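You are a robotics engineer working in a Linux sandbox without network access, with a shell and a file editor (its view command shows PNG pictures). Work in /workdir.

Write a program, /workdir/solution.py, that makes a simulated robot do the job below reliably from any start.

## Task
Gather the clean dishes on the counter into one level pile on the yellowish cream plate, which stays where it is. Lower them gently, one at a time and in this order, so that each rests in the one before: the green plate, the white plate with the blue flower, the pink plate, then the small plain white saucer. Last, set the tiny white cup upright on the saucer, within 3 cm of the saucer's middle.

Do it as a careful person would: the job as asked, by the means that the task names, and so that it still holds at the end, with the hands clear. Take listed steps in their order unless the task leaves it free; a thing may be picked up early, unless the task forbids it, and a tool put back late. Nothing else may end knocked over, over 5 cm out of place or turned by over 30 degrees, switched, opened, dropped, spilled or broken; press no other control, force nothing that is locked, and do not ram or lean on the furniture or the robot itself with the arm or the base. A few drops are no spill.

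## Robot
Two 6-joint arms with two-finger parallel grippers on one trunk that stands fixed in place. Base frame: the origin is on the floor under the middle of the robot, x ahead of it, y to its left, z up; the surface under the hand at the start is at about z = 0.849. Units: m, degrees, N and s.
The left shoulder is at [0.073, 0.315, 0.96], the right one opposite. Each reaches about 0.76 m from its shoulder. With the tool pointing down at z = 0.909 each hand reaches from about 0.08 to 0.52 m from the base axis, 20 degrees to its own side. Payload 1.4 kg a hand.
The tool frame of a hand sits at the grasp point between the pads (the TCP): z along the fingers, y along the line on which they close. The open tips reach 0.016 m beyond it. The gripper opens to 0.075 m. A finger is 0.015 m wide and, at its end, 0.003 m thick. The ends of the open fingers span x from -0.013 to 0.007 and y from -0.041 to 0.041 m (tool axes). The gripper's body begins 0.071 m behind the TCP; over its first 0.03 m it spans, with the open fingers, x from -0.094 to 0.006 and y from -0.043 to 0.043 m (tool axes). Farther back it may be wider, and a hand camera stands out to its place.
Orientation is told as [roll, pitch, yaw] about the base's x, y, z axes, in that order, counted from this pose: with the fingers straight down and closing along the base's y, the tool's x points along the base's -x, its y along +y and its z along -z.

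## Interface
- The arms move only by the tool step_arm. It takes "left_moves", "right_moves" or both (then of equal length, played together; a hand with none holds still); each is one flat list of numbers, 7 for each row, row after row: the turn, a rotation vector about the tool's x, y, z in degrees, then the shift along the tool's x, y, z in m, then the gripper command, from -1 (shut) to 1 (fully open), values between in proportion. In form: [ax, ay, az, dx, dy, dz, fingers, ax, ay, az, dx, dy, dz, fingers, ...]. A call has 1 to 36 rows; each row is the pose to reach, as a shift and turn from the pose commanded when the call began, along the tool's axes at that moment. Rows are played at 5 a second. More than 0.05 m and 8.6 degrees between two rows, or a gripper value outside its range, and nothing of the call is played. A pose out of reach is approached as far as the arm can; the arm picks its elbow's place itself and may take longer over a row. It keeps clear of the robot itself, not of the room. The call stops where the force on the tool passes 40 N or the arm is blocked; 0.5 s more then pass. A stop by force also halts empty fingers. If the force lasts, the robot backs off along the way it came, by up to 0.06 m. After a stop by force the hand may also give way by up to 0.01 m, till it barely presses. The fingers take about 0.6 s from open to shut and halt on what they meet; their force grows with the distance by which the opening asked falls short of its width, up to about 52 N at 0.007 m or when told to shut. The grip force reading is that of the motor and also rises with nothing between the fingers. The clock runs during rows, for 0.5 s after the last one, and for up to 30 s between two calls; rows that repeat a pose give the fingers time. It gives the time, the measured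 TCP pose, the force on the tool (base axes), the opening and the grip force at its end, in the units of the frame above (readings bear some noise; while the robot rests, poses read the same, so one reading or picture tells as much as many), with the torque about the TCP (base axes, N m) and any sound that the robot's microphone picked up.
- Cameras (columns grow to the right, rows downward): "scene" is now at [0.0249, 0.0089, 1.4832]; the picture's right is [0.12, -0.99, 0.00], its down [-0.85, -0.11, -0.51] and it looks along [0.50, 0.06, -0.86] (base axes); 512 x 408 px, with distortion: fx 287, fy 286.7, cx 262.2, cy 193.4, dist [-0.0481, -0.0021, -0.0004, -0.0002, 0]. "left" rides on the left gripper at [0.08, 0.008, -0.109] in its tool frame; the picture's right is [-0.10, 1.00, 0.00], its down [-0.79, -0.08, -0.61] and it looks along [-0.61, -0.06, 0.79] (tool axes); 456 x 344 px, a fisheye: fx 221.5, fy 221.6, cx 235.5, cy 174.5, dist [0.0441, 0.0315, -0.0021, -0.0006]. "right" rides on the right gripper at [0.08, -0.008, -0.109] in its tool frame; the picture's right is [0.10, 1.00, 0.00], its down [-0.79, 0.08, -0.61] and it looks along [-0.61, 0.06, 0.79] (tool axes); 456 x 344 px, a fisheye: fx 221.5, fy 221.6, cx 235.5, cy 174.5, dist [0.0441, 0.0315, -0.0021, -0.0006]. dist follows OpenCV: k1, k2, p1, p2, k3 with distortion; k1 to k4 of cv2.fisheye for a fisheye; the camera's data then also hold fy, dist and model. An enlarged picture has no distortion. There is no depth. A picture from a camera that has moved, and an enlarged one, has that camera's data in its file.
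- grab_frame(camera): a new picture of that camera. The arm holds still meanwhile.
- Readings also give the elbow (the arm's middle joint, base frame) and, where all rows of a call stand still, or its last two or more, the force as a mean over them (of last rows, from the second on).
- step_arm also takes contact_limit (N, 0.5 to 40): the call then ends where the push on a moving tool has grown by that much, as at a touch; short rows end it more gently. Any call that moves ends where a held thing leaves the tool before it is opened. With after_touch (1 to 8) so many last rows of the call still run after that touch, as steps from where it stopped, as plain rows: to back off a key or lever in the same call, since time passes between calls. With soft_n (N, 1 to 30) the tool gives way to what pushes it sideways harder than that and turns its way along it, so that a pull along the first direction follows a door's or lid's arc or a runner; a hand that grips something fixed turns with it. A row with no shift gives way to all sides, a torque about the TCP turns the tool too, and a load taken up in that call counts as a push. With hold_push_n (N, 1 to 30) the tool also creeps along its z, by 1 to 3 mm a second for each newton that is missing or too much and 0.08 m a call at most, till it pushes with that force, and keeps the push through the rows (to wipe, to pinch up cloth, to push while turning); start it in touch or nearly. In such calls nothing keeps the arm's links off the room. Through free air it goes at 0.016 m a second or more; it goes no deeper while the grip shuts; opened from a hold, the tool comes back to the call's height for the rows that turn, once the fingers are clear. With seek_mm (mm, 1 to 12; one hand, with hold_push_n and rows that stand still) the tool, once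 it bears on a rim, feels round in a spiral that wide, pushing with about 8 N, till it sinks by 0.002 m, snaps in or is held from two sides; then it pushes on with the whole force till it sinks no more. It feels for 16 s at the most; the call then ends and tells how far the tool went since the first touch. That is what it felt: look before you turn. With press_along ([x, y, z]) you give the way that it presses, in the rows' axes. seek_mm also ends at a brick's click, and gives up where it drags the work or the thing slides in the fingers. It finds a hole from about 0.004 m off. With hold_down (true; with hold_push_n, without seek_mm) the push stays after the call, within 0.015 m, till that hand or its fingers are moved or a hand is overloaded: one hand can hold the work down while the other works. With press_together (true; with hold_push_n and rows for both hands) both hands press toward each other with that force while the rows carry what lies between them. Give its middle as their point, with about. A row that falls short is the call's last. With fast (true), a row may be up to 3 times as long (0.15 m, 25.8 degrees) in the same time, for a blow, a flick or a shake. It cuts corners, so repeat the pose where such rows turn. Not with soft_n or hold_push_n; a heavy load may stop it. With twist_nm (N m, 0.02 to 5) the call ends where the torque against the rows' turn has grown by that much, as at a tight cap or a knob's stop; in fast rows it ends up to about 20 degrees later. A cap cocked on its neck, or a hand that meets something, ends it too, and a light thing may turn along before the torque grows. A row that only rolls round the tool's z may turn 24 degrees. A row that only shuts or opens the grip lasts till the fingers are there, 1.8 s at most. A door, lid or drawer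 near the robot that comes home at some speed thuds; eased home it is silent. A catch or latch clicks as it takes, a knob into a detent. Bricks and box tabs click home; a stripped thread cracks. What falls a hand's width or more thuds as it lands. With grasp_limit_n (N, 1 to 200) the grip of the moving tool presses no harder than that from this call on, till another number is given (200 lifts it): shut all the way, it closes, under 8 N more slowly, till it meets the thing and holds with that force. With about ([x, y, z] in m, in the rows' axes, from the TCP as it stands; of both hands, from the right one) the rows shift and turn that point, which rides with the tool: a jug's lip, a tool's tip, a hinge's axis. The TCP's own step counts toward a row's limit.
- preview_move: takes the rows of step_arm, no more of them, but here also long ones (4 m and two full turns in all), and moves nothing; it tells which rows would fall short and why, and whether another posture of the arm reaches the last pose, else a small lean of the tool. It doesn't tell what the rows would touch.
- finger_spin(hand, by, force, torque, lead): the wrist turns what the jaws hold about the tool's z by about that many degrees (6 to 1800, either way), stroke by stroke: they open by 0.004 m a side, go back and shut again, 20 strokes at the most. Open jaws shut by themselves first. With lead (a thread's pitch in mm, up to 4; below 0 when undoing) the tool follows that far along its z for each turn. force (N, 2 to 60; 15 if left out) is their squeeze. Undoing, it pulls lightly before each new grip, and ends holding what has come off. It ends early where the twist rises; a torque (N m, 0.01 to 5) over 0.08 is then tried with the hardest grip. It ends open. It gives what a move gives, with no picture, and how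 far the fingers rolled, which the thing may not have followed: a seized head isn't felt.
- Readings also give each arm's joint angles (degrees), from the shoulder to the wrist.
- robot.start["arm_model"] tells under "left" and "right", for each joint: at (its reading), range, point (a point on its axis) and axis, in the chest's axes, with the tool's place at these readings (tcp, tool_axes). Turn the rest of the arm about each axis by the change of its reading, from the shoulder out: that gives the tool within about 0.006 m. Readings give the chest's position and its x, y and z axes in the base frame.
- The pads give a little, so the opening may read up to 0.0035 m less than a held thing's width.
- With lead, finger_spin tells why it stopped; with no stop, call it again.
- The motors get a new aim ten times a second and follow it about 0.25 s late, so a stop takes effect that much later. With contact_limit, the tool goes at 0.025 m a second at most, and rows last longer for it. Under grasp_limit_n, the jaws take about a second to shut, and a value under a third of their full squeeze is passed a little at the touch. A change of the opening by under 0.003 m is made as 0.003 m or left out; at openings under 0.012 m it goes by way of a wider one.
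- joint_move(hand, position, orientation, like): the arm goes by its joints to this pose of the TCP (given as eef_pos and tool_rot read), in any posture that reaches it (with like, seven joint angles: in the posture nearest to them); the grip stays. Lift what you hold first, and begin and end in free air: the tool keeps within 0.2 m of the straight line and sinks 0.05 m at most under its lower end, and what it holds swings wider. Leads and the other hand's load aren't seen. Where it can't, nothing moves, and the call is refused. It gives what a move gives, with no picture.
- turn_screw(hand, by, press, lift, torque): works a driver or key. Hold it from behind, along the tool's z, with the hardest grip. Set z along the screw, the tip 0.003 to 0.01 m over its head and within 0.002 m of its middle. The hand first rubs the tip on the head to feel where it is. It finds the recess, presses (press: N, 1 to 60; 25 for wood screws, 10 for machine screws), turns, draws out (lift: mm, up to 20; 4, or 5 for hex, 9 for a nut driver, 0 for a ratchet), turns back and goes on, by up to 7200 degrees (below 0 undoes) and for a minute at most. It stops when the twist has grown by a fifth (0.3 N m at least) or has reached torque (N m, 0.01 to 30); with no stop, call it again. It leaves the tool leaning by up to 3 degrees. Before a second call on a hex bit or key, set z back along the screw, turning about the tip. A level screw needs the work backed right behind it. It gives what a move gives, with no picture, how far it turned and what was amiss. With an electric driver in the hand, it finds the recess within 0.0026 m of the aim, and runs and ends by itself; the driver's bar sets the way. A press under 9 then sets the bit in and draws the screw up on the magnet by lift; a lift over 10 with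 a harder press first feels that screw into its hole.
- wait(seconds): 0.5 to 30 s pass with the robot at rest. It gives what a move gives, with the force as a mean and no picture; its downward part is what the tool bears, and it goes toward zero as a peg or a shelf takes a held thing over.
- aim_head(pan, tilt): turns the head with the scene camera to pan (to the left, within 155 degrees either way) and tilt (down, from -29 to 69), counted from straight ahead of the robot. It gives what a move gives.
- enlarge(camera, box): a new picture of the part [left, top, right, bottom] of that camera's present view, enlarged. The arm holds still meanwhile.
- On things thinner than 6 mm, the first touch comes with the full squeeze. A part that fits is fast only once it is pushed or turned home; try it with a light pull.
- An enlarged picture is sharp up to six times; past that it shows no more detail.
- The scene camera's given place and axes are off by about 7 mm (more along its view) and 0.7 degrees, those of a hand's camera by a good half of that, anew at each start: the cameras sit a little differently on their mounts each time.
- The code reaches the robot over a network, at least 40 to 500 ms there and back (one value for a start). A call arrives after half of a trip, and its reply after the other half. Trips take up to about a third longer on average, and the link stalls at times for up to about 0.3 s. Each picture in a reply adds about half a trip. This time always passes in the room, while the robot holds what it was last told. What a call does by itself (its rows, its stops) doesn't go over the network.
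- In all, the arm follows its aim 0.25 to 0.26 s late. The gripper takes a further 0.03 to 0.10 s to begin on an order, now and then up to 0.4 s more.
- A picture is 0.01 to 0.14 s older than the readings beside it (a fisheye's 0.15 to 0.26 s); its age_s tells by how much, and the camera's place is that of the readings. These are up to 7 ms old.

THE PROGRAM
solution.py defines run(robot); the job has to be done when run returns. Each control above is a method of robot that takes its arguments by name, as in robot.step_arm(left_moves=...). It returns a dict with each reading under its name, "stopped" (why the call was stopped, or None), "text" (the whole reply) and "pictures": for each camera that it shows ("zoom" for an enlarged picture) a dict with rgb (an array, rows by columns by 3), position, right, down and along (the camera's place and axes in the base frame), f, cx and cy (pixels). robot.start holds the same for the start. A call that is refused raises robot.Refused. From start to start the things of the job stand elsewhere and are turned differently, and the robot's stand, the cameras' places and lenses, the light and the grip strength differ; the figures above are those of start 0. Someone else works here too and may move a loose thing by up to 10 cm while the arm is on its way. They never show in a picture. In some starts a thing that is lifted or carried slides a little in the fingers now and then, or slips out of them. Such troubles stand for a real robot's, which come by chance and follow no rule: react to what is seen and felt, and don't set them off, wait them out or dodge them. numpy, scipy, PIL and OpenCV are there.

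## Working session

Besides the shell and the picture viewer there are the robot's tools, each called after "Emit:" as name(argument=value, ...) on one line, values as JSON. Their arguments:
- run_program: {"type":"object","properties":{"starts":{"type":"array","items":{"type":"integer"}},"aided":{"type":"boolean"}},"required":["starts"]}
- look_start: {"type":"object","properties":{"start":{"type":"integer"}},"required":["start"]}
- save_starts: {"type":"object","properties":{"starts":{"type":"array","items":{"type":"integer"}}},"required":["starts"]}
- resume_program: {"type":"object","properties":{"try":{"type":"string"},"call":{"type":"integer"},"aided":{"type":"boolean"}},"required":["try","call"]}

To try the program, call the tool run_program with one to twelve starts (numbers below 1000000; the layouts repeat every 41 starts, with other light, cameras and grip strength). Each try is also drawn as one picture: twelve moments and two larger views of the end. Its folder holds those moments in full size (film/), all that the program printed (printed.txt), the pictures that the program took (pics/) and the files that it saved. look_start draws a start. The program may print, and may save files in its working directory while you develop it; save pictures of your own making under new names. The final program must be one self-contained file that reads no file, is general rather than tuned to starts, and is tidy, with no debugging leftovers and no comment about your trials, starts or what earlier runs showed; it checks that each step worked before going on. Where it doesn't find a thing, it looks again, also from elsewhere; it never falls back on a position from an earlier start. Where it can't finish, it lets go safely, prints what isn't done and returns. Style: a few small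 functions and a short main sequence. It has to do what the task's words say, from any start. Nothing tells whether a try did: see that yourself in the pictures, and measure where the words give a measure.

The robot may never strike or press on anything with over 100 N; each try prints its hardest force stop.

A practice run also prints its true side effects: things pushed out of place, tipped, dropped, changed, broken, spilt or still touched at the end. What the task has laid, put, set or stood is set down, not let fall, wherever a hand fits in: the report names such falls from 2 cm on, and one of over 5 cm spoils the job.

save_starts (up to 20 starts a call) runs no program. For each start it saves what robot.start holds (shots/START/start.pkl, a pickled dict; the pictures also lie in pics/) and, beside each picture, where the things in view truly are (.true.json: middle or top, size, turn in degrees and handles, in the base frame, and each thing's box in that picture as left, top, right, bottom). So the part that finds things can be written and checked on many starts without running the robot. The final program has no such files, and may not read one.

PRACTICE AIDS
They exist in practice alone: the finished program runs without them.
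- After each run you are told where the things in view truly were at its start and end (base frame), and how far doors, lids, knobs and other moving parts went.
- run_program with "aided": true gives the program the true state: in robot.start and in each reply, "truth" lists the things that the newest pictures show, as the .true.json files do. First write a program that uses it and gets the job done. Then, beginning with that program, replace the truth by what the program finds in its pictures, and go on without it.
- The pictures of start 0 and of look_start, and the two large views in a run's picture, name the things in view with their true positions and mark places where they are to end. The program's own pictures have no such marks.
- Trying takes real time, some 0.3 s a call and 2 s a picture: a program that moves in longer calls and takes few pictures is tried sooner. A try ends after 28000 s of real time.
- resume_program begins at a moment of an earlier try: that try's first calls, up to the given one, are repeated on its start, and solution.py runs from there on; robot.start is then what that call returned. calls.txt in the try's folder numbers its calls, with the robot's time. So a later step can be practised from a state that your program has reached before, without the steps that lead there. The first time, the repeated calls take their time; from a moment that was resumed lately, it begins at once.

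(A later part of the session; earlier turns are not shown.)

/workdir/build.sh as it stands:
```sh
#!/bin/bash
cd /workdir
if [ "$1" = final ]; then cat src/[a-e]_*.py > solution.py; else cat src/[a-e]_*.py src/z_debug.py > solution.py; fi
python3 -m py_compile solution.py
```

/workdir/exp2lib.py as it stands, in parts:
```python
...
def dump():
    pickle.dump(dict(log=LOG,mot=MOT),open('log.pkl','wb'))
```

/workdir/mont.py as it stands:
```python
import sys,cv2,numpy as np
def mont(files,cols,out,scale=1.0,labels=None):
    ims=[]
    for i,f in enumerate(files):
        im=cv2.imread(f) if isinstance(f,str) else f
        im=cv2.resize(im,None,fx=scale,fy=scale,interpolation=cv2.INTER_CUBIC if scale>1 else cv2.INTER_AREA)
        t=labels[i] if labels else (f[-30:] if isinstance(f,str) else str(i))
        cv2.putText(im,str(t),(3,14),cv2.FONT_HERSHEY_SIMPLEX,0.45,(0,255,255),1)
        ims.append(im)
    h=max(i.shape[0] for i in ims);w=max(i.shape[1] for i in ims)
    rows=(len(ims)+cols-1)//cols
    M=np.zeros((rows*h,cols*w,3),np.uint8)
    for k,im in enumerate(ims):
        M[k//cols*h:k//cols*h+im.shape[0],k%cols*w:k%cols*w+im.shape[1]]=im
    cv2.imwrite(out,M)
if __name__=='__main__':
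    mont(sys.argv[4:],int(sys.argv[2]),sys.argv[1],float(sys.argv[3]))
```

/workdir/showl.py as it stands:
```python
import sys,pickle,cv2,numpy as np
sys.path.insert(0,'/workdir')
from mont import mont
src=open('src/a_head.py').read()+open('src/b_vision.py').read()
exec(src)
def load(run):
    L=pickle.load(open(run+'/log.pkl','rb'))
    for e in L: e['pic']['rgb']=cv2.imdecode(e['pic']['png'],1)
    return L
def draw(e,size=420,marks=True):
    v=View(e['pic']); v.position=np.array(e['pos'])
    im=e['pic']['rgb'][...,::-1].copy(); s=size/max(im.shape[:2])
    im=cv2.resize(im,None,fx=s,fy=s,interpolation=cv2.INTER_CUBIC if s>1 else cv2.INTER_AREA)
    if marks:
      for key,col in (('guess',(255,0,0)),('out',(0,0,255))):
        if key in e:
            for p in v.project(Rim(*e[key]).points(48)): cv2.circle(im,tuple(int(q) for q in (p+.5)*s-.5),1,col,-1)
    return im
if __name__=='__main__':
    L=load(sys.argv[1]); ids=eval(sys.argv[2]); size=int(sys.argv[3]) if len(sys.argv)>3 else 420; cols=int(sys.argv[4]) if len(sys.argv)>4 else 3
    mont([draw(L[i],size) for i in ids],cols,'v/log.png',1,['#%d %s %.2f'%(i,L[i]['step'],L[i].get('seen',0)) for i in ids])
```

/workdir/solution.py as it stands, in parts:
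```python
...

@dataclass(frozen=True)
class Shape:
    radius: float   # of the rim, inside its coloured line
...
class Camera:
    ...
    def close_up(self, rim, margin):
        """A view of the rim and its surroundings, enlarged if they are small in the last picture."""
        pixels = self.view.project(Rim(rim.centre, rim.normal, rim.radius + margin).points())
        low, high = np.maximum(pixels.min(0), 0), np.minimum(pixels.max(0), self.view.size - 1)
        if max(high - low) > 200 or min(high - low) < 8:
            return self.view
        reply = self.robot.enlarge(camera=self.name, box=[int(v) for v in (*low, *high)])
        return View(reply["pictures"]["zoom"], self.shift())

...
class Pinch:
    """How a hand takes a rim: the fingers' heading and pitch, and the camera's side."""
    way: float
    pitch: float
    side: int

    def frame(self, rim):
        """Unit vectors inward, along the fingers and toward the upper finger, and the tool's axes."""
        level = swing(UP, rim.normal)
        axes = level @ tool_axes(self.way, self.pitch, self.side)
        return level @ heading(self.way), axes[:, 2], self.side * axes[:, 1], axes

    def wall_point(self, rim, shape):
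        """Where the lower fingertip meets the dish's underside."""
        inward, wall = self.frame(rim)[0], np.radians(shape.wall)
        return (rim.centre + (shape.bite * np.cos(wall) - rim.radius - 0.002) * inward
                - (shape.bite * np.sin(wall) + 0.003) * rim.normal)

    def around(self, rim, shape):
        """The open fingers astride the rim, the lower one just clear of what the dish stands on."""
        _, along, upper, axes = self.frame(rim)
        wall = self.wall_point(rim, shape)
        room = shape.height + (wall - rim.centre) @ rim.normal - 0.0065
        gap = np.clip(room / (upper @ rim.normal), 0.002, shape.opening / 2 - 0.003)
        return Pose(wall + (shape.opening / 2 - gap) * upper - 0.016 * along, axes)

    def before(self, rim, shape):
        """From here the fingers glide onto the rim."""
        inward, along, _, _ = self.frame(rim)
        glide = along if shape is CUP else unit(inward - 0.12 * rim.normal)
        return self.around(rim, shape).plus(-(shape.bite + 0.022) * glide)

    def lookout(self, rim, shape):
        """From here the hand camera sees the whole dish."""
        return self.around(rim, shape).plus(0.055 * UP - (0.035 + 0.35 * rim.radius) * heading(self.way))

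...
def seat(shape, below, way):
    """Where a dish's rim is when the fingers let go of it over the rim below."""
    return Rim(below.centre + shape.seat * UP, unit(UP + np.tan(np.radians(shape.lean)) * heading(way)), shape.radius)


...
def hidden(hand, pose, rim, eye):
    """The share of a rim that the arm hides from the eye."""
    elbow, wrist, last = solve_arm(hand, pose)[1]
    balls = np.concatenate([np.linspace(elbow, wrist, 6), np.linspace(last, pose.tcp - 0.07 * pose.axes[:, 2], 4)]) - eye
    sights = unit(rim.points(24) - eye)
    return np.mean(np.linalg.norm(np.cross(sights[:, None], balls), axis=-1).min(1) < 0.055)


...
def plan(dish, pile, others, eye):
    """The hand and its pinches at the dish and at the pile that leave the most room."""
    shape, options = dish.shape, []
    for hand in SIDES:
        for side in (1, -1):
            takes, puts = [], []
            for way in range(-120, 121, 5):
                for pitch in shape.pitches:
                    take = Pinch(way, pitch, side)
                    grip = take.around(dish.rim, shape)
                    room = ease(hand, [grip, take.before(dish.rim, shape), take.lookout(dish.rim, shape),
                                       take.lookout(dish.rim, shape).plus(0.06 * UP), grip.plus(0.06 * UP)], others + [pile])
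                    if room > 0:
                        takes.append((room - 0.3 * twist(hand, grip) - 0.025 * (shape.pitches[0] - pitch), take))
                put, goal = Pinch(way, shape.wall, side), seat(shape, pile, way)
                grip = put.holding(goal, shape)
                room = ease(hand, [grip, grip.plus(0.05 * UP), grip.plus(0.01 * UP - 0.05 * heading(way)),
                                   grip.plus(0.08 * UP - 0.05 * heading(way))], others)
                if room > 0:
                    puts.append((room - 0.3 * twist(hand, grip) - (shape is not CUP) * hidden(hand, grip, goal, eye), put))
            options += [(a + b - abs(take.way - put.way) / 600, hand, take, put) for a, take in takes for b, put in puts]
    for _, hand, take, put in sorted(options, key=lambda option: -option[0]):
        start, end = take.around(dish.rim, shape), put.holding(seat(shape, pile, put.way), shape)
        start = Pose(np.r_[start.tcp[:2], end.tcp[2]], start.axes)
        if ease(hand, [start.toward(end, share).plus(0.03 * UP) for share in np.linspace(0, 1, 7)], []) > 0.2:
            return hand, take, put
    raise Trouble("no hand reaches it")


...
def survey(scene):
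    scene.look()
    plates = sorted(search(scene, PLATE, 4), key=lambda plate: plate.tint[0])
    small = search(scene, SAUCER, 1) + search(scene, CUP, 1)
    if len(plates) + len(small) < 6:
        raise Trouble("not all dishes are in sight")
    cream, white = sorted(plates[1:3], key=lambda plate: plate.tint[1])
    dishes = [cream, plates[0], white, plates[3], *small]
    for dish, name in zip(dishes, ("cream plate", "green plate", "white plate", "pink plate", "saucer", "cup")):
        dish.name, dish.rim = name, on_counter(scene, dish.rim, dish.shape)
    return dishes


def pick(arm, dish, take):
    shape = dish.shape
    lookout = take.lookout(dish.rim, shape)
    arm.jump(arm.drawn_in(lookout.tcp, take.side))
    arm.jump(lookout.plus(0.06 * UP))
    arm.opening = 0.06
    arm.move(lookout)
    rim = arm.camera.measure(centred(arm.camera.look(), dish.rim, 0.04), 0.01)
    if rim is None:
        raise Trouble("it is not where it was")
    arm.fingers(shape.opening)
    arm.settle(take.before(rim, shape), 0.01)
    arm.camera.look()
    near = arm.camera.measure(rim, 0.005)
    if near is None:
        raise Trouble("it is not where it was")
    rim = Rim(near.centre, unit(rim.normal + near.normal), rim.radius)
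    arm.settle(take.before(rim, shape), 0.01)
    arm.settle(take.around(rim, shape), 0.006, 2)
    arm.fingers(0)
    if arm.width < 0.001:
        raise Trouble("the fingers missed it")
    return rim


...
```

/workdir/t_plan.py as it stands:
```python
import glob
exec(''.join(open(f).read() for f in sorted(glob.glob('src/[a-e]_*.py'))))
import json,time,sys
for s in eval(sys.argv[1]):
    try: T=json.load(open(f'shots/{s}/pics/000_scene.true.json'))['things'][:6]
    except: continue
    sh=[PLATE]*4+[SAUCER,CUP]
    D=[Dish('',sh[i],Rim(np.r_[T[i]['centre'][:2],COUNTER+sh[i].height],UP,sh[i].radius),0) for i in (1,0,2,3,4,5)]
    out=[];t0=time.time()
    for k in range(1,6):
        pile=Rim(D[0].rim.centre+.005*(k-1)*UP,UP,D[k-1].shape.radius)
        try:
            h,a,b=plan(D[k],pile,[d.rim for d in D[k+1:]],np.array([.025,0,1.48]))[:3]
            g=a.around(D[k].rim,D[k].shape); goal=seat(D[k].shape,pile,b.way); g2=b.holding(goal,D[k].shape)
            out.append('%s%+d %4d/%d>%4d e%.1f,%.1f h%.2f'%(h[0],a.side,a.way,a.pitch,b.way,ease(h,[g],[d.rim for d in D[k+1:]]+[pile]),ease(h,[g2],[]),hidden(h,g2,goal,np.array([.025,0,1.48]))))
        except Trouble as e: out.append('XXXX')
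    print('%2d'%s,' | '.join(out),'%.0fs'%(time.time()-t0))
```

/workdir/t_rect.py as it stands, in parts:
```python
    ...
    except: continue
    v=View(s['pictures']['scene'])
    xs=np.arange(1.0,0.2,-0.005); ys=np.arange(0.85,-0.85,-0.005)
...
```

```bash
cd /workdir && mkdir -p old && cp -r src old/src_v1 && cat > src/a_head.py <<'E'
"""Pile the dishes on the cream plate, then set the cup on the saucer.

Every dish is pinched by its rim, with one finger under it and one over it. Dishes are
measured by fitting a circle to the rim: in the hand camera to pick them up, and in the
scene camera to lower them onto the pile and to check how they have come to rest.
"""
from dataclasses import dataclass
from itertools import product

import cv2
import numpy as np
from scipy.ndimage import gaussian_filter, map_coordinates, maximum_filter
from scipy.spatial.transform import Rotation

COUNTER = 0.849
UP = np.array([0.0, 0.0, 1.0])
NAMES = ("cream plate", "green plate", "white plate", "pink plate", "saucer", "cup")


@dataclass(frozen=True)
class Shape:
    radius: float   # of the rim, inside its coloured line
    height: float   # of the rim over the foot
    wall: float     # slope of the wall, degrees
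    bite: float     # how far the fingertips go down the wall
    opening: float  # of the fingers on the way in
    pitches: tuple  # of the fingers under the horizontal when picking, best first
    lean: float     # of the dish away from the hand when it is let go, degrees
    seat: float     # height of its rim over the rim below at that moment


PLATE = Shape(0.0970, 0.0225, 23, 0.022, 0.030, (27,), 6, 0.014)
SAUCER = Shape(0.0725, 0.0245, 30, 0.020, 0.030, (33, 29, 25), 5, 0.010)
CUP = Shape(0.0241, 0.0230, 57, 0.014, 0.022, (55, 48, 42, 36, 31, 27, 24, 21), 0, 0.003)


class Trouble(Exception):
    """A step did not work out."""


def unit(v):
    return v / np.linalg.norm(v, axis=-1, keepdims=True)


def flat(v):
    return v * [1, 1, 0]


def heading(degrees):
    return np.array([np.cos(np.radians(degrees)), np.sin(np.radians(degrees)), 0.0])


def bearing(v):
    return np.degrees(np.arctan2(v[1], v[0]))


def swing(a, b):
    """The shortest rotation that takes direction a to direction b."""
    return Rotation.align_vectors([b], [a])[0].as_matrix()


@dataclass
class Rim:
    """A dish's rim as a circle in space."""
    centre: np.ndarray
    normal: np.ndarray
    radius: float

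    def points(self, count=96):
        turn = np.linspace(0, 2 * np.pi, count, endpoint=False)
        circle = np.c_[np.cos(turn), np.sin(turn), 0 * turn]
        return self.centre + self.radius * circle @ swing(UP, self.normal).T

    def plus(self, shift):
        return Rim(self.centre + shift, self.normal, self.radius)

    def nudged(self, step):
        """Shifted by step[:3] and leaned by step[3:] toward x and y."""
        lean = swing(UP, self.normal) @ [step[3], step[4], 0]
        return Rim(self.centre + step[:3], unit(self.normal + lean), self.radius)

    def tilt(self):
        return np.degrees(np.arccos(np.clip(self.normal[2], -1, 1)))


@dataclass
class Dish:
    name: str
    shape: Shape
    rim: Rim
    tint: np.ndarray

E
cat > src/b_vision.py <<'E'

# ---------------------------------------------------------------- seeing

class View:
    """A picture with its camera model, corrected by a shift along its axes and a turn."""

    def __init__(self, picture, mount=np.zeros(3), turn=np.eye(3)):
        self.data = picture
        self.axes = np.array([picture["right"], picture["down"], picture["along"]]) @ turn.T
        self.position = picture["position"] + mount @ self.axes
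        self.colour = gaussian_filter(np.log(picture["rgb"] + 10.0), (0.8, 0.8, 0))
        self.size = np.array(self.colour.shape[1::-1])

    def project(self, points):
        d = self.data
        x, y, z = np.moveaxis((points - self.position) @ self.axes.T, -1, 0)
        k = d.get("dist", np.zeros(4))
        if d.get("model") == "fisheye":
            off_axis = np.hypot(x, y) + 1e-9
            angle = np.arctan2(off_axis, z)
            scale = angle * np.polyval([*k[3::-1], 1], angle ** 2) / off_axis
        else:
            scale = np.polyval([k[1], k[0], 1], np.minimum((x * x + y * y) / z ** 2, 3)) / z
        return np.stack([d["f"] * x * scale + d["cx"], d.get("fy", d["f"]) * y * scale + d["cy"]], -1)

    def colour_at(self, pixels):
        where = [pixels[..., 1], pixels[..., 0]]
        return np.stack([map_coordinates(self.colour[..., k], where, order=1, mode="nearest")
                         for k in range(3)], -1)

    def tint(self, rim):
        """The colour of a dish's wall, as red over green and blue over green in log units."""
        wall = Rim(rim.centre - 0.004 * rim.normal, rim.normal, 0.88 * rim.radius)
        colour = self.colour_at(self.project(wall.points()))
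        return np.median(colour[:, [0, 2]] - colour[:, [1]], 0)


def rim_edges(view, pixels, normals, span):
    """Per normal, the offset of the first change of colour from the inside out, or NaN."""
    offsets = np.arange(-span, span, 0.25)
    line = pixels[:, None] + offsets[:, None] * normals[:, None]
    side = 1.5 * normals[:, None, ::-1] * [1, -1]
    colour = sum(view.colour_at(line + k * side) for k in (-1, 0, 1)) / 3
    change = np.pad(np.abs(colour[:, :-8] - colour[:, 8:]).max(-1), ((0, 0), (4, 4)))
    least = np.maximum(0.07, 0.2 * change.max(1))[:, None]
    peaks = (change == maximum_filter(change, (1, 9))) & (change > least)
    return np.where(peaks.any(1), offsets[peaks.argmax(1)], np.nan)


def consensus(slopes, offsets, tolerance):
    """The smallest linear step that explains the most offsets, and the share that it explains."""
    def solve(rows):
        across = np.swapaxes(slopes[rows], -1, -2)
        return np.linalg.solve(across @ slopes[rows] + 0.3 * np.eye(5), across @ offsets[rows][..., None])[..., 0]

    def misses(steps):
        return np.nan_to_num(np.abs(steps @ slopes.T - offsets) / tolerance, nan=9)

    steps = solve(np.random.default_rng(0).choice(np.flatnonzero(np.isfinite(offsets)), (1000, 5)))
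    step = steps[(np.minimum(misses(steps), 1).sum(1) + 0.5 * (steps ** 2).sum(1)).argmin()]
    for _ in range(3):
        step = solve(np.flatnonzero(misses(step) < 1))
    return step, np.mean(misses(step) < 1)


def fit_rim(view, rim, slack):
    """Fit a rim that lies within about slack of the guess; also tells what share of it is seen."""
    spread = np.array([slack, slack, slack, 0.1, 0.1])
    widest = 1.5 * slack * view.data["f"] / np.linalg.norm(rim.centre - view.position)
    for span in np.geomspace(max(widest, 6), 3, 5):
        pixels = view.project(rim.points())
        normals = unit((np.roll(pixels, -1, 0) - np.roll(pixels, 1, 0))[:, ::-1] * [1, -1])
        normals *= np.sign(np.sum((pixels - pixels.mean(0)) * normals))
        offsets = rim_edges(view, pixels, normals, span)
        if np.isfinite(offsets).mean() < 0.2:
            return rim, 0.0
        slopes = np.stack([np.sum((view.project(rim.nudged(s).points()) - pixels) * normals, 1)
                           for s in np.diag(spread / 100)], 1) * 100
        step, seen = consensus(slopes, offsets, max(1.2, span / 10))
        rim = rim.nudged(step * spread)
        if seen < 0.2:
            break
    return rim, seen


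def find_rim(view, guess, reach, tint=None):
    """The best-seen rim (of this tint) within about reach of the guess, or None."""
    slack = min(reach, 0.003 + 0.08 * guess.radius)
    steps = 1.5 * slack * np.arange(-int(reach / slack / 1.5), int(reach / slack / 1.5) + 1)
    across = swing(UP, unit(guess.centre - view.position))
    best, most = None, 0.5
    for shift in sorted(product(steps, steps, [0]), key=np.linalg.norm):
        rim, seen = fit_rim(view, guess.plus(across @ shift), slack)
        likely = np.linalg.norm(rim.centre - guess.centre) < reach + 0.03 and rim.normal @ guess.normal > 0.85
        if likely and seen > most and (tint is None or np.linalg.norm(view.tint(rim) - tint) < 0.07):
            best, most = rim, seen
        if most > 0.7:
            break
    return best


def bright_discs(view, shape):
    """The likeliest places on the counter for a dish of this shape, best first."""
    cell = 0.003
    xs, ys = np.arange(0.15, 1.05, cell), np.arange(-0.9, 0.9, cell)
    grid = np.stack(np.meshgrid(xs, ys, [COUNTER + shape.height], indexing="ij"), -1)[:, :, 0]
    blue = view.colour_at(view.project(grid))[..., 2].astype(np.float32)

    def shifted(offset):
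        move = np.float32([[1, 0, -offset[1] / cell], [0, 1, -offset[0] / cell]])
        return cv2.warpAffine(blue, move, blue.shape[::-1], borderMode=cv2.BORDER_REPLICATE)

    ways = [heading(a) for a in range(0, 360, 10)]
    inner, outer = shape.radius - 0.007, shape.radius + (0.016 if shape is CUP else 0.009)
    contrast = np.tanh([(shifted(inner * w) - shifted(outer * w)) / 0.3 for w in ways]).clip(0)
    score = gaussian_filter(contrast.mean(0) - 0.3 * contrast.std(0), 1)
    score *= (np.abs(grid[..., 0] - 0.62) < 0.33) & (np.abs(grid[..., 1]) < 0.76)
    peaks = np.argwhere((score == maximum_filter(score, 21)) & (score > 0.2))
    return [Rim(grid[i, j], UP, shape.radius) for i, j in peaks[np.argsort(-score[tuple(peaks.T)])][:8]]


FINGER_OUTLINE = np.array([[0.006, 0.050, -0.023], [0.0055, 0.0455, -0.0105], [0.0055, 0.040, 0.016],
                           [0.005, 0.0375, 0.015], [-0.0047, 0.0375, 0.0153], [-0.017, 0.0375, 0.002]])


def mount_error(shots):
    """How far a hand camera sits off its nominal place, from (view, pose) shots of open fingers."""
    pieces = zip(FINGER_OUTLINE, FINGER_OUTLINE[1:], (4, 8, 1, 3, 7))
    edge = np.concatenate([np.linspace(*piece, endpoint=False) for piece in pieces] + [FINGER_OUTLINE[-1:]])

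    def contrast(shifts, view, pose):
        edges = pose.tcp + np.stack([edge, edge * [1, -1, 1]]) @ pose.axes.T
        normals = unit(np.diff(view.project(edges), axis=1)[..., ::-1] * [1, -1])
        pixels = view.project((edges[:, 1:] + edges[:, :-1]) / 2 - (shifts @ view.axes)[:, None, None])
        change = np.linalg.norm(view.colour_at(pixels + normals) - view.colour_at(pixels - normals), axis=-1)
        return np.sqrt(change.clip(0, 1)).mean((1, 2))

    best = np.zeros(3)
    for steps in (np.linspace(-0.012, 0.012, 25), np.linspace(-0.0015, 0.0015, 11)):
        shifts = best + np.array(list(product(steps, repeat=3)))
        best = shifts[sum(contrast(shifts, *shot) for shot in shots).argmax()]
    return best


class Camera:
    def __init__(self, robot, name):
        self.robot, self.name = robot, name
        self.mount, self.turn, self.view = np.zeros(3), np.eye(3), None

    def look(self):
        self.view = View(self.robot.grab_frame(camera=self.name)["pictures"][self.name], self.mount, self.turn)
        return self.view

    def close_up(self, rim, margin):
        """A view of the rim and its surroundings, enlarged if they are small in the last picture."""
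        pixels = self.view.project(Rim(rim.centre, rim.normal, rim.radius + margin).points())
        low, high = np.maximum(pixels.min(0), 0), np.minimum(pixels.max(0), self.view.size - 1)
        if max(high - low) > 200 or min(high - low) < 8:
            return self.view
        reply = self.robot.enlarge(camera=self.name, box=[int(v) for v in (*low, *high)])
        return View(reply["pictures"]["zoom"], self.mount, self.turn)

    def find(self, guess, reach, tint=None):
        return find_rim(self.close_up(guess, reach + 0.012), guess, reach, tint)


class Scene(Camera):
    """The camera on the head."""

    def __init__(self, robot):
        super().__init__(robot, "scene")
        self.ahead = self.aim = tuple(robot.start["head pan, tilt"])

    def glances(self):
        """Fresh views: ahead first, then with the head turned to either side."""
        pan, tilt = self.ahead
        for aim in (self.ahead, (pan + 20, 52), (pan - 20, 52)):
            if aim != self.aim:
                self.aim = aim
                self.robot.aim_head(pan=aim[0], tilt=aim[1])
                self.robot.wait(seconds=0.5)
            yield self.look()

    def survey(self):
        """All dishes in the order of the pile, told apart by size and colour."""
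        found = {PLATE: [], SAUCER: [], CUP: []}
        wanted = {PLATE: 4, SAUCER: 1, CUP: 1}
        for view in self.glances():
            for shape, dishes in found.items():
                for guess in bright_discs(view, shape):
                    others = [dish.rim for dish in sum(found.values(), [])]
                    if len(dishes) < wanted[shape] and all(apart(guess, rim) > rim.radius for rim in others):
                        rim = self.find(guess, 0.012)
                        if rim and rim.tilt() < 10:
                            dishes.append(Dish("", shape, rim, view.tint(rim)))
            if sum(map(len, found.values())) == len(NAMES):
                green, *pale, pink = sorted(found[PLATE], key=lambda plate: plate.tint[0])
                cream, white = sorted(pale, key=lambda plate: plate.tint[1])
                return self.calibrated([cream, green, white, pink, *found[SAUCER], *found[CUP]])
        raise Trouble("not all dishes are in sight")

    def calibrated(self, dishes):
        """Name the dishes and correct the camera so that they lie level on the counter."""
        self.turn = swing(unit(sum(dish.rim.normal for dish in dishes[:5])), UP)
        eye, along = self.view.position, self.view.axes[2]
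        centres = [eye + self.turn @ (dish.rim.centre - eye) for dish in dishes]
        sink = np.median([COUNTER + dish.shape.height - centre[2] for dish, centre in zip(dishes, centres)])
        self.mount = sink / along[2] * UP
        for dish, name, centre in zip(dishes, NAMES, centres):
            dish.name, dish.rim = name, Rim(centre + sink / along[2] * along, UP, dish.shape.radius)
        return dishes

    def locate(self, dish):
        """Find a dish anew, where it was or anywhere else; tells whether it is to be seen."""
        for view in self.glances():
            rim = self.find(dish.rim, 0.04, dish.tint)
            for guess in [] if rim else bright_discs(view, dish.shape):
                rim = rim or self.find(guess, 0.02, dish.tint)
            if rim:
                dish.rim = rim
                return True
        return False

E
python3 - <<'E'
s=open('/workdir/src/a_head.py').read()
s=s.replace('''@dataclass
class Dish:''','''def apart(a, b):
    """The distance between two rims' middles, seen from above."""
    return np.linalg.norm(flat(a.centre - b.centre))


@dataclass
class Dish:''')
open('/workdir/src/a_head.py','w').write(s)
E
cat > src/c_arm.py <<'E'

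# ---------------------------------------------------------------- moving

SIDES = {"left": 1, "right": -1}
TOOL_DOWN = np.diag([-1.0, 1.0, -1.0])
JOINT_RANGE = np.array([[-148, 173], [-88, 118], [2, 175], [-88, 88], [2, 178], [-118, 118]])
UPPER_ARM, FOREARM, FOREARM_KINK, WRIST = 0.264, 0.2522, 13.76, 0.0738
WRIST_TO_TCP = np.array([0.044, 0.0, 0.1664])
FINGERTIP, WIDE_OPEN = 0.016, 0.075


@dataclass
class Pose:
    tcp: np.ndarray
    axes: np.ndarray

    def plus(self, shift):
        return Pose(self.tcp + shift, self.axes)

    def toward(self, other, share):
        turn = Rotation.from_matrix(other.axes @ self.axes.T).as_rotvec()
        return Pose(self.tcp + share * (other.tcp - self.tcp),
                    Rotation.from_rotvec(share * turn).as_matrix() @ self.axes)


def tool_axes(way, pitch, side):
    """Fingers toward a heading, pitched down; the camera left (1), below (0) or right (-1)."""
    return Rotation.from_euler("ZYZ", [way, 90 + pitch, 90 * side], degrees=True).as_matrix()


def shoulder(hand):
    return np.array([0.06, 0.3 * SIDES[hand], 0.96])


def solve_arm(hand, pose):
    """The joint angles for a pose and the places of elbow and wrist, or None if out of reach."""
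    wrist = pose.tcp - pose.axes @ WRIST_TO_TCP - shoulder(hand)
    out = unit(flat(wrist))
    lean, bend, roll = Rotation.from_matrix(np.array([out, np.cross(UP, out), UP]) @ pose.axes).as_euler("YXZ")
    reach, rise = wrist @ out - 0.02 - WRIST * np.sin(lean), wrist[2] - WRIST * np.cos(lean)
    cosine = (reach ** 2 + rise ** 2 - UPPER_ARM ** 2 - FOREARM ** 2) / (2 * UPPER_ARM * FOREARM)
    if abs(cosine) > 1:
        return None
    fold = np.arccos(cosine)
    lift = np.arctan2(reach, rise) - np.arctan2(FOREARM * np.sin(fold), UPPER_ARM + FOREARM * cosine)
    links = np.array([(0.02 + UPPER_ARM * np.sin(lift)) * out + UPPER_ARM * np.cos(lift) * UP,
                      (0.02 + reach) * out + rise * UP, wrist]) + shoulder(hand)
    lift, fold, lean, bend, roll = np.degrees([lift, fold, lean, bend, roll])
    mirror, elbow = -SIDES[hand], fold + FOREARM_KINK
    angles = [mirror * bearing(out), lift, elbow, lean - lift - elbow, 90 + mirror * bend, mirror * roll]
    return np.array(angles), links


class Arm:
    def __init__(self, robot, hand):
        self.robot, self.hand = robot, hand
        self.camera, self.opening = Camera(robot, hand), WIDE_OPEN
        self.read(robot.start)

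    def read(self, reply):
        turn = Rotation.from_euler("xyz", reply[self.hand + "_tool_rot"], degrees=True)
        self.pose = Pose(np.array(reply[self.hand + "_eef_pos"]), turn.as_matrix() @ TOOL_DOWN)
        self.width = reply[self.hand + "_grip_width"]

    def command(self, control, **arguments):
        try:
            reply = control(**arguments)
        except self.robot.Refused as refusal:
            raise Trouble(refusal)
        self.read(reply)
        if reply["stopped"]:
            raise Trouble(reply["stopped"])

    def holds(self):
        return self.opening == 0 and self.width > 0.001

    def follow(self, steps):
        """Play (pose, opening) steps, each taken as a difference from the pose that is read."""
        rows = []
        for pose, self.opening in steps:
            turn = Rotation.from_matrix(self.pose.axes.T @ pose.axes).as_rotvec(degrees=True)
            rows += [*turn, *self.pose.axes.T @ (pose.tcp - self.pose.tcp), 2 * self.opening / WIDE_OPEN - 1]
        self.command(self.robot.step_arm, **{self.hand + "_moves": [float(v) for v in rows]})

    def move(self, goal, stride=0.02):
        turn = np.degrees(Rotation.from_matrix(self.pose.axes.T @ goal.axes).magnitude())
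        count = int(min(max(np.linalg.norm(goal.tcp - self.pose.tcp) / stride, turn / 5) + 1, 35))
        self.follow([(self.pose.toward(goal, min(k / count, 1)), self.opening) for k in range(1, count + 2)])

    def settle(self, goal, stride=0.02, tries=3):
        """Move, then make up for what the soft joints lag behind."""
        self.move(goal, stride)
        for _ in range(tries - 1):
            if np.linalg.norm(goal.tcp - self.pose.tcp) > 0.0015:
                self.move(goal, stride)

    def fingers(self, opening):
        self.follow([(self.pose, opening)] * 4)

    def jump(self, goal):
        """Go through free air by the joints."""
        angles = np.insert(solve_arm(self.hand, goal)[0], 2, 0)
        turn = Rotation.from_matrix(goal.axes @ TOOL_DOWN).as_euler("xyz", degrees=True)
        self.command(self.robot.joint_move, hand=self.hand, position=goal.tcp.tolist(),
                     orientation=turn.tolist(), like=angles.tolist())

    def draw_in(self, way, side, height=0.12):
        """Fold up over the counter's front, facing this way."""
        self.jump(Pose(shoulder(self.hand) + 0.32 * heading(way) + height * UP, tool_axes(way, 5, side)))

    def reach_out(self, goal, side):
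        """Come down to a pose from above."""
        self.draw_in(bearing(goal.tcp - shoulder(self.hand)), side)
        self.jump(goal.plus(0.06 * UP))
        self.move(goal)

    def park(self):
        """Rise and fold away to the side, out of the scene camera's sight."""
        if self.pose.tcp[2] < COUNTER + 0.12:
            self.move(self.pose.plus((COUNTER + 0.14 - self.pose.tcp[2]) * UP))
        if self.pose.tcp[0] > 0.25 and abs(self.pose.axes[2, 1]) > 0.2:
            self.draw_in(bearing(self.pose.tcp - shoulder(self.hand)), np.sign(self.pose.axes[2, 1]))
        self.draw_in(50 * SIDES[self.hand], 0, 0.07)

    def wake(self):
        """Leave the start pose and calibrate the hand camera on the open fingers."""
        first = View(self.robot.start["pictures"][self.hand]), self.pose
        self.park()
        self.camera.mount = mount_error([first, (self.camera.look(), self.pose)])

E
cat > src/d_plan.py <<'E'

# ---------------------------------------------------------------- planning

@dataclass
class Pinch:
    """How a hand takes a rim: the fingers' heading and pitch, and the camera's side."""
    way: float
    pitch: float
    side: int

    def frame(self, rim):
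        """Unit vectors inward, along the fingers and toward the upper finger, and the tool's axes."""
        level = swing(UP, rim.normal)
        axes = level @ tool_axes(self.way, self.pitch, self.side)
        return level @ heading(self.way), axes[:, 2], self.side * axes[:, 1], axes

    def wall_point(self, rim, shape):
        """Where the lower fingertip meets the dish's underside."""
        inward, wall = self.frame(rim)[0], np.radians(shape.wall)
        return (rim.centre + (shape.bite * np.cos(wall) - rim.radius - 0.002) * inward
                - (shape.bite * np.sin(wall) + 0.003) * rim.normal)

    def around(self, rim, shape):
        """The open fingers astride the rim, the lower one just clear of what the dish stands on."""
        _, along, upper, axes = self.frame(rim)
        wall = self.wall_point(rim, shape)
        room = shape.height + (wall - rim.centre) @ rim.normal - 0.0065
        gap = np.clip(room / (upper @ rim.normal), 0.002, shape.opening / 2 - 0.003)
        return Pose(wall + (shape.opening / 2 - gap) * upper - FINGERTIP * along, axes)

    def before(self, rim, shape):
        """From here the fingers glide onto the rim."""
        inward, along, _, _ = self.frame(rim)
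        glide = along if shape is CUP else unit(inward - 0.12 * rim.normal)
        return self.around(rim, shape).plus(-(shape.bite + 0.022) * glide)

    def lookout(self, rim, shape):
        """From here the hand camera sees the whole dish."""
        return self.around(rim, shape).plus(0.055 * UP - (0.035 + 0.35 * rim.radius) * heading(self.way))

    def holding(self, rim, shape):
        """The shut fingers on the rim, the dish's wall lying along them."""
        held = Pinch(self.way, shape.wall, self.side)
        _, along, upper, axes = held.frame(rim)
        return Pose(held.wall_point(rim, shape) + 0.0015 * upper - FINGERTIP * along, axes)


def seat(shape, below, way):
    """Where a dish's rim is when the fingers let go of it over the rim below."""
    normal = unit(UP + np.tan(np.radians(shape.lean)) * heading(way))
    return Rim(below.centre + shape.seat * UP, normal, shape.radius)


# The lower fingertip's way out from under a rim: back and up in mm, added pitch, opening in mm.
SLIP_OUT = [(0, -4, 0, 12), (0, -4, 0, 12), (2, -6, 6, 17), (4, -6, 12, 23), (6, -6, 18, 29), (8, -5, 24, 35),
            (11, -5, 29, 40), (16, -4, 29, 40), (21, -2, 29, 40), (26, 0, 29, 40), (32, 4, 29, 40), (42, 12, 29, 40)]


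def slip_out(pose):
    """Steps that steepen the lower finger, so that the dish slides off it and is not dragged along."""
    ahead, side = unit(flat(pose.axes[:, 2])), np.sign(pose.axes[2, 1])
    tip = pose.tcp + pose.axes @ [0, -side * 0.0015, FINGERTIP]
    steps = []
    for back, up, pitch, opening in SLIP_OUT:
        axes = Rotation.from_rotvec(pitch * np.cross(UP, ahead), degrees=True).as_matrix() @ pose.axes
        place = tip + (up * UP - back * ahead) / 1000 + axes @ [0, side * opening / 2000, -FINGERTIP]
        steps.append((Pose(place, axes), opening / 1000))
    return steps


# Points on the half-open hand's outside, from sections (z, least x, greatest x, half width) in the tool frame.
HAND = np.array([(x, y, z) for z, x0, x1, half in [
    (0.016, -0.005, 0.006, 0.018), (-0.02, -0.035, 0.006, 0.028), (-0.055, -0.07, 0.006, 0.044),
    (-0.075, -0.094, 0.006, 0.048), (-0.1, -0.094, 0.006, 0.045), (-0.14, -0.08, -0.01, 0.033),
    (-0.18, -0.09, 0.0, 0.045), (-0.11, 0.03, 0.1, 0.022)] for x in np.linspace(x0, x1, 4) for y in (-half, half)])


def ease(hand, poses, obstacles=()):
    """From 1 (ample) down to below 0: the room in the joints and to other dishes in these poses."""
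    worst = 1.0
    for pose in poses:
        solved = solve_arm(hand, pose)
        if solved is None:
            return -9.0
        angles = solved[0]
        room = min(*(angles - JOINT_RANGE[:, 0]), *(JOINT_RANGE[:, 1] - angles), 0.7 * (angles[2] - FOREARM_KINK))
        worst = min(worst, (room - 3) / 12)
        points = pose.tcp + HAND @ pose.axes.T
        for rim in obstacles:
            beside = np.linalg.norm(flat(points - rim.centre), axis=1) - rim.radius
            over = (points - rim.centre) @ rim.normal + np.clip(-0.4 * beside, 0, 0.02)
            worst = min(worst, (np.maximum(beside, 1.5 * over).min() - 0.008) / 0.025)
    return worst


def strain(hand, pose):
    """A cost for a wrist bent sideways and an arm stretched out."""
    return abs(solve_arm(hand, pose)[0][4] - 90) / 300 + 0.6 * max(np.linalg.norm(pose.tcp - shoulder(hand)), 0.4)


def hidden(hand, pose, rim, eye):
    """The share of a rim that the arm hides from the eye."""
    elbow, wrist, last = solve_arm(hand, pose)[1]
    balls = np.r_[np.linspace(elbow, wrist, 6), np.linspace(last, pose.tcp - 0.07 * pose.axes[:, 2], 4)] - eye
    sights = unit(rim.points(24) - eye)
    return np.mean(np.linalg.norm(np.cross(sights[:, None], balls), axis=-1).min(1) < 0.055)


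def takes(hand, side, dish, obstacles):
    """The pinches that can pick a dish up, as (merit, pinch, pose)."""
    for way, pitch in product(range(-120, 121, 5), dish.shape.pitches):
        pinch = Pinch(way, pitch, side)
        grip, lookout = pinch.around(dish.rim, dish.shape), pinch.lookout(dish.rim, dish.shape)
        poses = [grip, pinch.before(dish.rim, dish.shape), lookout, lookout.plus(0.06 * UP), grip.plus(0.06 * UP)]
        room = ease(hand, poses, obstacles)
        if room > 0 and dish.rim.normal @ heading(way) > -0.06:
            yield room - strain(hand, grip) - 0.025 * (dish.shape.pitches[0] - pitch), pinch, grip


def puts(hand, side, shape, below, obstacles, eye):
    """The pinches that can put a dish down on the rim below, as (merit, pinch, pose)."""
    for way in range(-120, 121, 5):
        pinch, goal = Pinch(way, shape.wall, side), seat(shape, below, way)
        grip = pinch.holding(goal, shape)
        free = grip.plus(-0.04 * grip.axes[:, 2]) if shape is CUP else slip_out(grip)[-1][0]
        room = ease(hand, [grip, grip.plus(0.05 * UP), free, free.plus(0.07 * UP)], obstacles)
        if room > 0:
            yield room - strain(hand, grip) - (shape is not CUP) * hidden(hand, grip, goal, eye), pinch, grip


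def plan(dish, below, others, eye):
    """The hand and its pinches at the dish and at the pile that leave the most room."""
    options = [(a + b - abs(take.way - put.way) / 600, hand, take, put, start, end)
               for hand, side in product(SIDES, (1, -1))
               for (a, take, start), (b, put, end) in product(takes(hand, side, dish, others + [below]),
                                                              puts(hand, side, dish.shape, below, others, eye))]
    for _, hand, take, put, start, end in sorted(options, key=lambda option: -option[0]):
        if ease(hand, [start.toward(end, share).plus(0.04 * UP) for share in np.linspace(0, 1, 7)]) > 0.1:
            return hand, take, put
    raise Trouble("no hand reaches it")

E
cat > src/e_main.py <<'E'

# ---------------------------------------------------------------- the job

def sight(arm, guess, reach):
    """A rim as the hand camera sees it now."""
    arm.camera.look()
    rim = arm.camera.find(guess, reach)
    if rim is None:
        raise Trouble("a dish is not where it was")
    return rim


def pick(arm, dish, take):
    """Pinch a dish; returns its rim as this arm has measured it."""
    shape = dish.shape
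    arm.opening = shape.opening
    arm.reach_out(take.lookout(dish.rim, shape), take.side)
    rim = sight(arm, dish.rim, 0.035)
    arm.settle(take.before(rim, shape), 0.01)
    rim = rim.plus((sight(arm, rim, 0.005).centre - rim.centre) / 2)
    arm.settle(take.before(rim, shape), 0.01)
    arm.settle(take.around(rim, shape), 0.006, 2)
    arm.fingers(0)
    if not arm.holds():
        raise Trouble("the fingers missed it")
    return rim


def carry(arm, goal):
    """Take what the hand holds to a pose, at that pose's height."""
    arm.settle(arm.pose.plus(max(goal.tcp[2] - arm.pose.tcp[2], 0.02) * UP), 0.008, 2)
    arm.settle(goal)
    if not arm.holds():
        raise Trouble("it has slipped out")


def bring(arm, held, goal):
    """Move a held rim to the goal; returns where it has got to."""
    start, turn = arm.pose, swing(held.normal, goal.normal)
    arm.settle(Pose(goal.centre + turn @ (start.tcp - held.centre), turn @ start.axes), 0.005, 2)
    turn = arm.pose.axes @ start.axes.T
    return Rim(arm.pose.tcp + turn @ (held.centre - start.tcp), turn @ held.normal, held.radius)


def lower_dish(arm, scene, dish, below, goal):
    """Lower a plate or the saucer into the pile under the scene camera's eye, and let go."""
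    still, seen = fit_rim(scene.close_up(below, 0.02), below, 0.004)
    if seen < 0.25 or apart(still, below) > 0.012:
        raise Trouble("the pile is not where it was")
    for height, reach in ((0.022, 0.04), (0.007, 0.02), (0, 0.02)):
        held = scene.find(dish.rim, reach, dish.tint)
        if held is None:
            raise Trouble("it is not seen in the hand")
        dish.rim = bring(arm, held, goal.plus(height * UP))
    arm.follow(slip_out(arm.pose))


def lower_cup(arm, put, saucer):
    """Lower the cup onto the saucer under the hand camera's eye, and let go."""
    for height, reach in ((0.018, 0.035), (0, 0.01)):
        held = sight(arm, Rim(arm.pose.tcp, UP, CUP.radius).plus(
            -put.holding(Rim(np.zeros(3), UP, CUP.radius), CUP).tcp), 0.015)
        saucer = sight(arm, saucer, reach)
        bring(arm, held, Rim(saucer.centre + (CUP.seat + height) * saucer.normal, saucer.normal, CUP.radius))
    arm.fingers(0.02)
    arm.move(arm.pose.plus(-0.04 * arm.pose.axes[:, 2]), 0.005)


def back_off(arm, origin):
    """Set what the hand may hold back where it came from, and draw the fingers clear."""
    if arm.holds():
        carry(arm, origin.plus(0.05 * UP))
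        arm.settle(origin, 0.005, 2)
    arm.fingers(0.02)
    arm.move(arm.pose.plus(0.04 * unit(0.3 * UP - flat(arm.pose.axes[:, 2]))), 0.005)


def transfer(arms, scene, dish, below, others):
    """Pick a dish up and put it down in the one below."""
    shape, lay = dish.shape, dish.rim
    hand, take, put = plan(dish, below, others, scene.view.position)
    arm, goal, origin = arms[hand], seat(shape, below, put.way), None
    try:
        arm_error = (pick(arm, dish, take).centre - lay.centre)[2] * UP
        origin, dish.rim = arm.pose, goal.plus(0.03 * UP)
        carry(arm, put.holding(dish.rim, shape).plus(arm_error))
        if shape is CUP:
            lower_cup(arm, put, below.plus(arm_error))
        else:
            lower_dish(arm, scene, dish, below, goal)
        dish.rim = Rim(below.centre + 0.005 * UP, UP, shape.radius)
    except Trouble:
        dish.rim = lay
        back_off(arm, origin or arm.pose)
        raise
    finally:
        arm.park()


def slide(arms, dish, shift):
    """Shift a dish in the pile with the fingertips laid on its floor."""
    def touch(rim, hand, side):
        axes = tool_axes(bearing(rim.centre - shoulder(hand)), 60, side)
        return Pose(rim.centre - 0.019 * UP - FINGERTIP * axes[:, 2], axes)

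    hand, side = max(product(SIDES, (1, -1)), key=lambda option: ease(
        option[0], [touch(dish.rim, *option).plus(height * UP) for height in (0, 0.12)]))
    arm = arms[hand]
    try:
        arm.opening = 0
        arm.reach_out(touch(dish.rim, hand, side).plus(0.06 * UP), side)
        floor = touch(sight(arm, dish.rim, 0.035), hand, side)
        arm.settle(floor.plus(0.008 * UP), 0.01)
        arm.move(floor.plus(-0.007 * UP), 0.004)
        for _ in range(2):
            arm.move(arm.pose.plus(flat(floor.tcp + shift - arm.pose.tcp)), 0.004)
    finally:
        arm.park()


def shortfall(scene, dish, below):
    """Look for both dishes; returns the shift that would centre the one in the other."""
    if not scene.locate(dish):
        raise Trouble("it is not to be seen")
    covers = dish.shape is PLATE and dish.rim.centre[2] > below.rim.centre[2] + 0.0025
    if not (covers and apart(dish.rim, below.rim) < 0.035) and scene.locate(below):
        return flat(below.rim.centre - dish.rim.centre)
    if covers and apart(dish.rim, below.rim) < 0.13:
        # The plate below is hidden. A plate that lies off its middle leans toward it.
        return 0.2 * flat(dish.rim.normal)
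    raise Trouble(f"the {below.name} is not to be seen")


def stack(arms, scene, dish, below, rest):
    """Work on one dish until it is seen to rest in the middle of the one below."""
    for attempt in range(8):
        try:
            others = [other.rim for other in rest if scene.locate(other)]
            shift = shortfall(scene, dish, below)
            if np.linalg.norm(shift) < 0.010 + 0.0015 * attempt and dish.rim.tilt() < 10:
                return
            if np.linalg.norm(shift) < 0.04 and dish.shape is not CUP:
                slide(arms, dish, shift)
            else:
                transfer(arms, scene, dish, below.rim, others)
        except Trouble as trouble:
            print(f"The {dish.name}: {trouble}")
    raise Trouble(f"the {dish.name} does not rest in the {below.name}")


def run(robot):
    arms, scene = {hand: Arm(robot, hand) for hand in SIDES}, Scene(robot)
    piled = 1
    try:
        for arm in arms.values():
            arm.wake()
        dishes = scene.survey()
        while piled < len(dishes):
            stack(arms, scene, dishes[piled], dishes[piled - 1], dishes[piled + 1:])
            piled += 1
        print("Done: the dishes are piled and the cup stands on the saucer.")
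    except Trouble as trouble:
        print(f"Not piled: {', '.join(NAMES[piled:])} ({trouble}).")
E
cat > src/z_debug.py <<'E'


# ======== DEBUG
import pickle, traceback, time
np.set_printoptions(precision=4, suppress=True, linewidth=200)
LOG = []
STATE = {'truth': None, 'n': 0, 't': 0}
def _tell(near, rad=0.07):
    T = [t for t in (STATE['truth'] or []) if 'size' in t and np.hypot(*(np.array(t['centre'][:2]) - near[:2])) < rad]
    return ' | '.join('%s %.0f %.0f %.0f t%d' % (t['name'][:3], *(np.array(t['centre']) * 1000), t['tilt']) for t in sorted(T, key=lambda t: -t['centre'][2]))
class Spy:
    def __init__(s, robot): s.r = robot; s.start = robot.start; s.Refused = robot.Refused
    def __getattr__(s, name):
        def call(**kw):
            r = getattr(s.r, name)(**kw); STATE['n'] += 1
            if r.get('pictures'): STATE['truth'] = r.get('truth')
            STATE['t'] = r.get('time', STATE['t'])
            if r.get('stopped'): print('   STOPPED', r['stopped'], '[call %d]' % STATE['n'])
            extra = [l for l in r['text'].split('\n') if not l.startswith(('time', 'left', 'right', 'chest', 'head', 'taken')) and 'times;' not in l]
            if extra: print('   TEXT', extra)
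            return r
        return call
_fit = fit_rim
def fit_rim(view, rim, slack):
    out, seen = _fit(view, rim, slack)
    if 'fits' in STATE: STATE['fits'].append((out, seen))
    else: _log(view, rim, out, seen, (slack,), 'fit', '')
    return out, seen
def _log(view, rim, out, seen, args, kind, more):
    LOG.append(dict(pic=view.data, pos=view.position, axes=view.axes, guess=(rim.centre, rim.normal, rim.radius), seen=seen, args=args, kind=kind, truth=STATE['truth'], step=STATE.get('step')))
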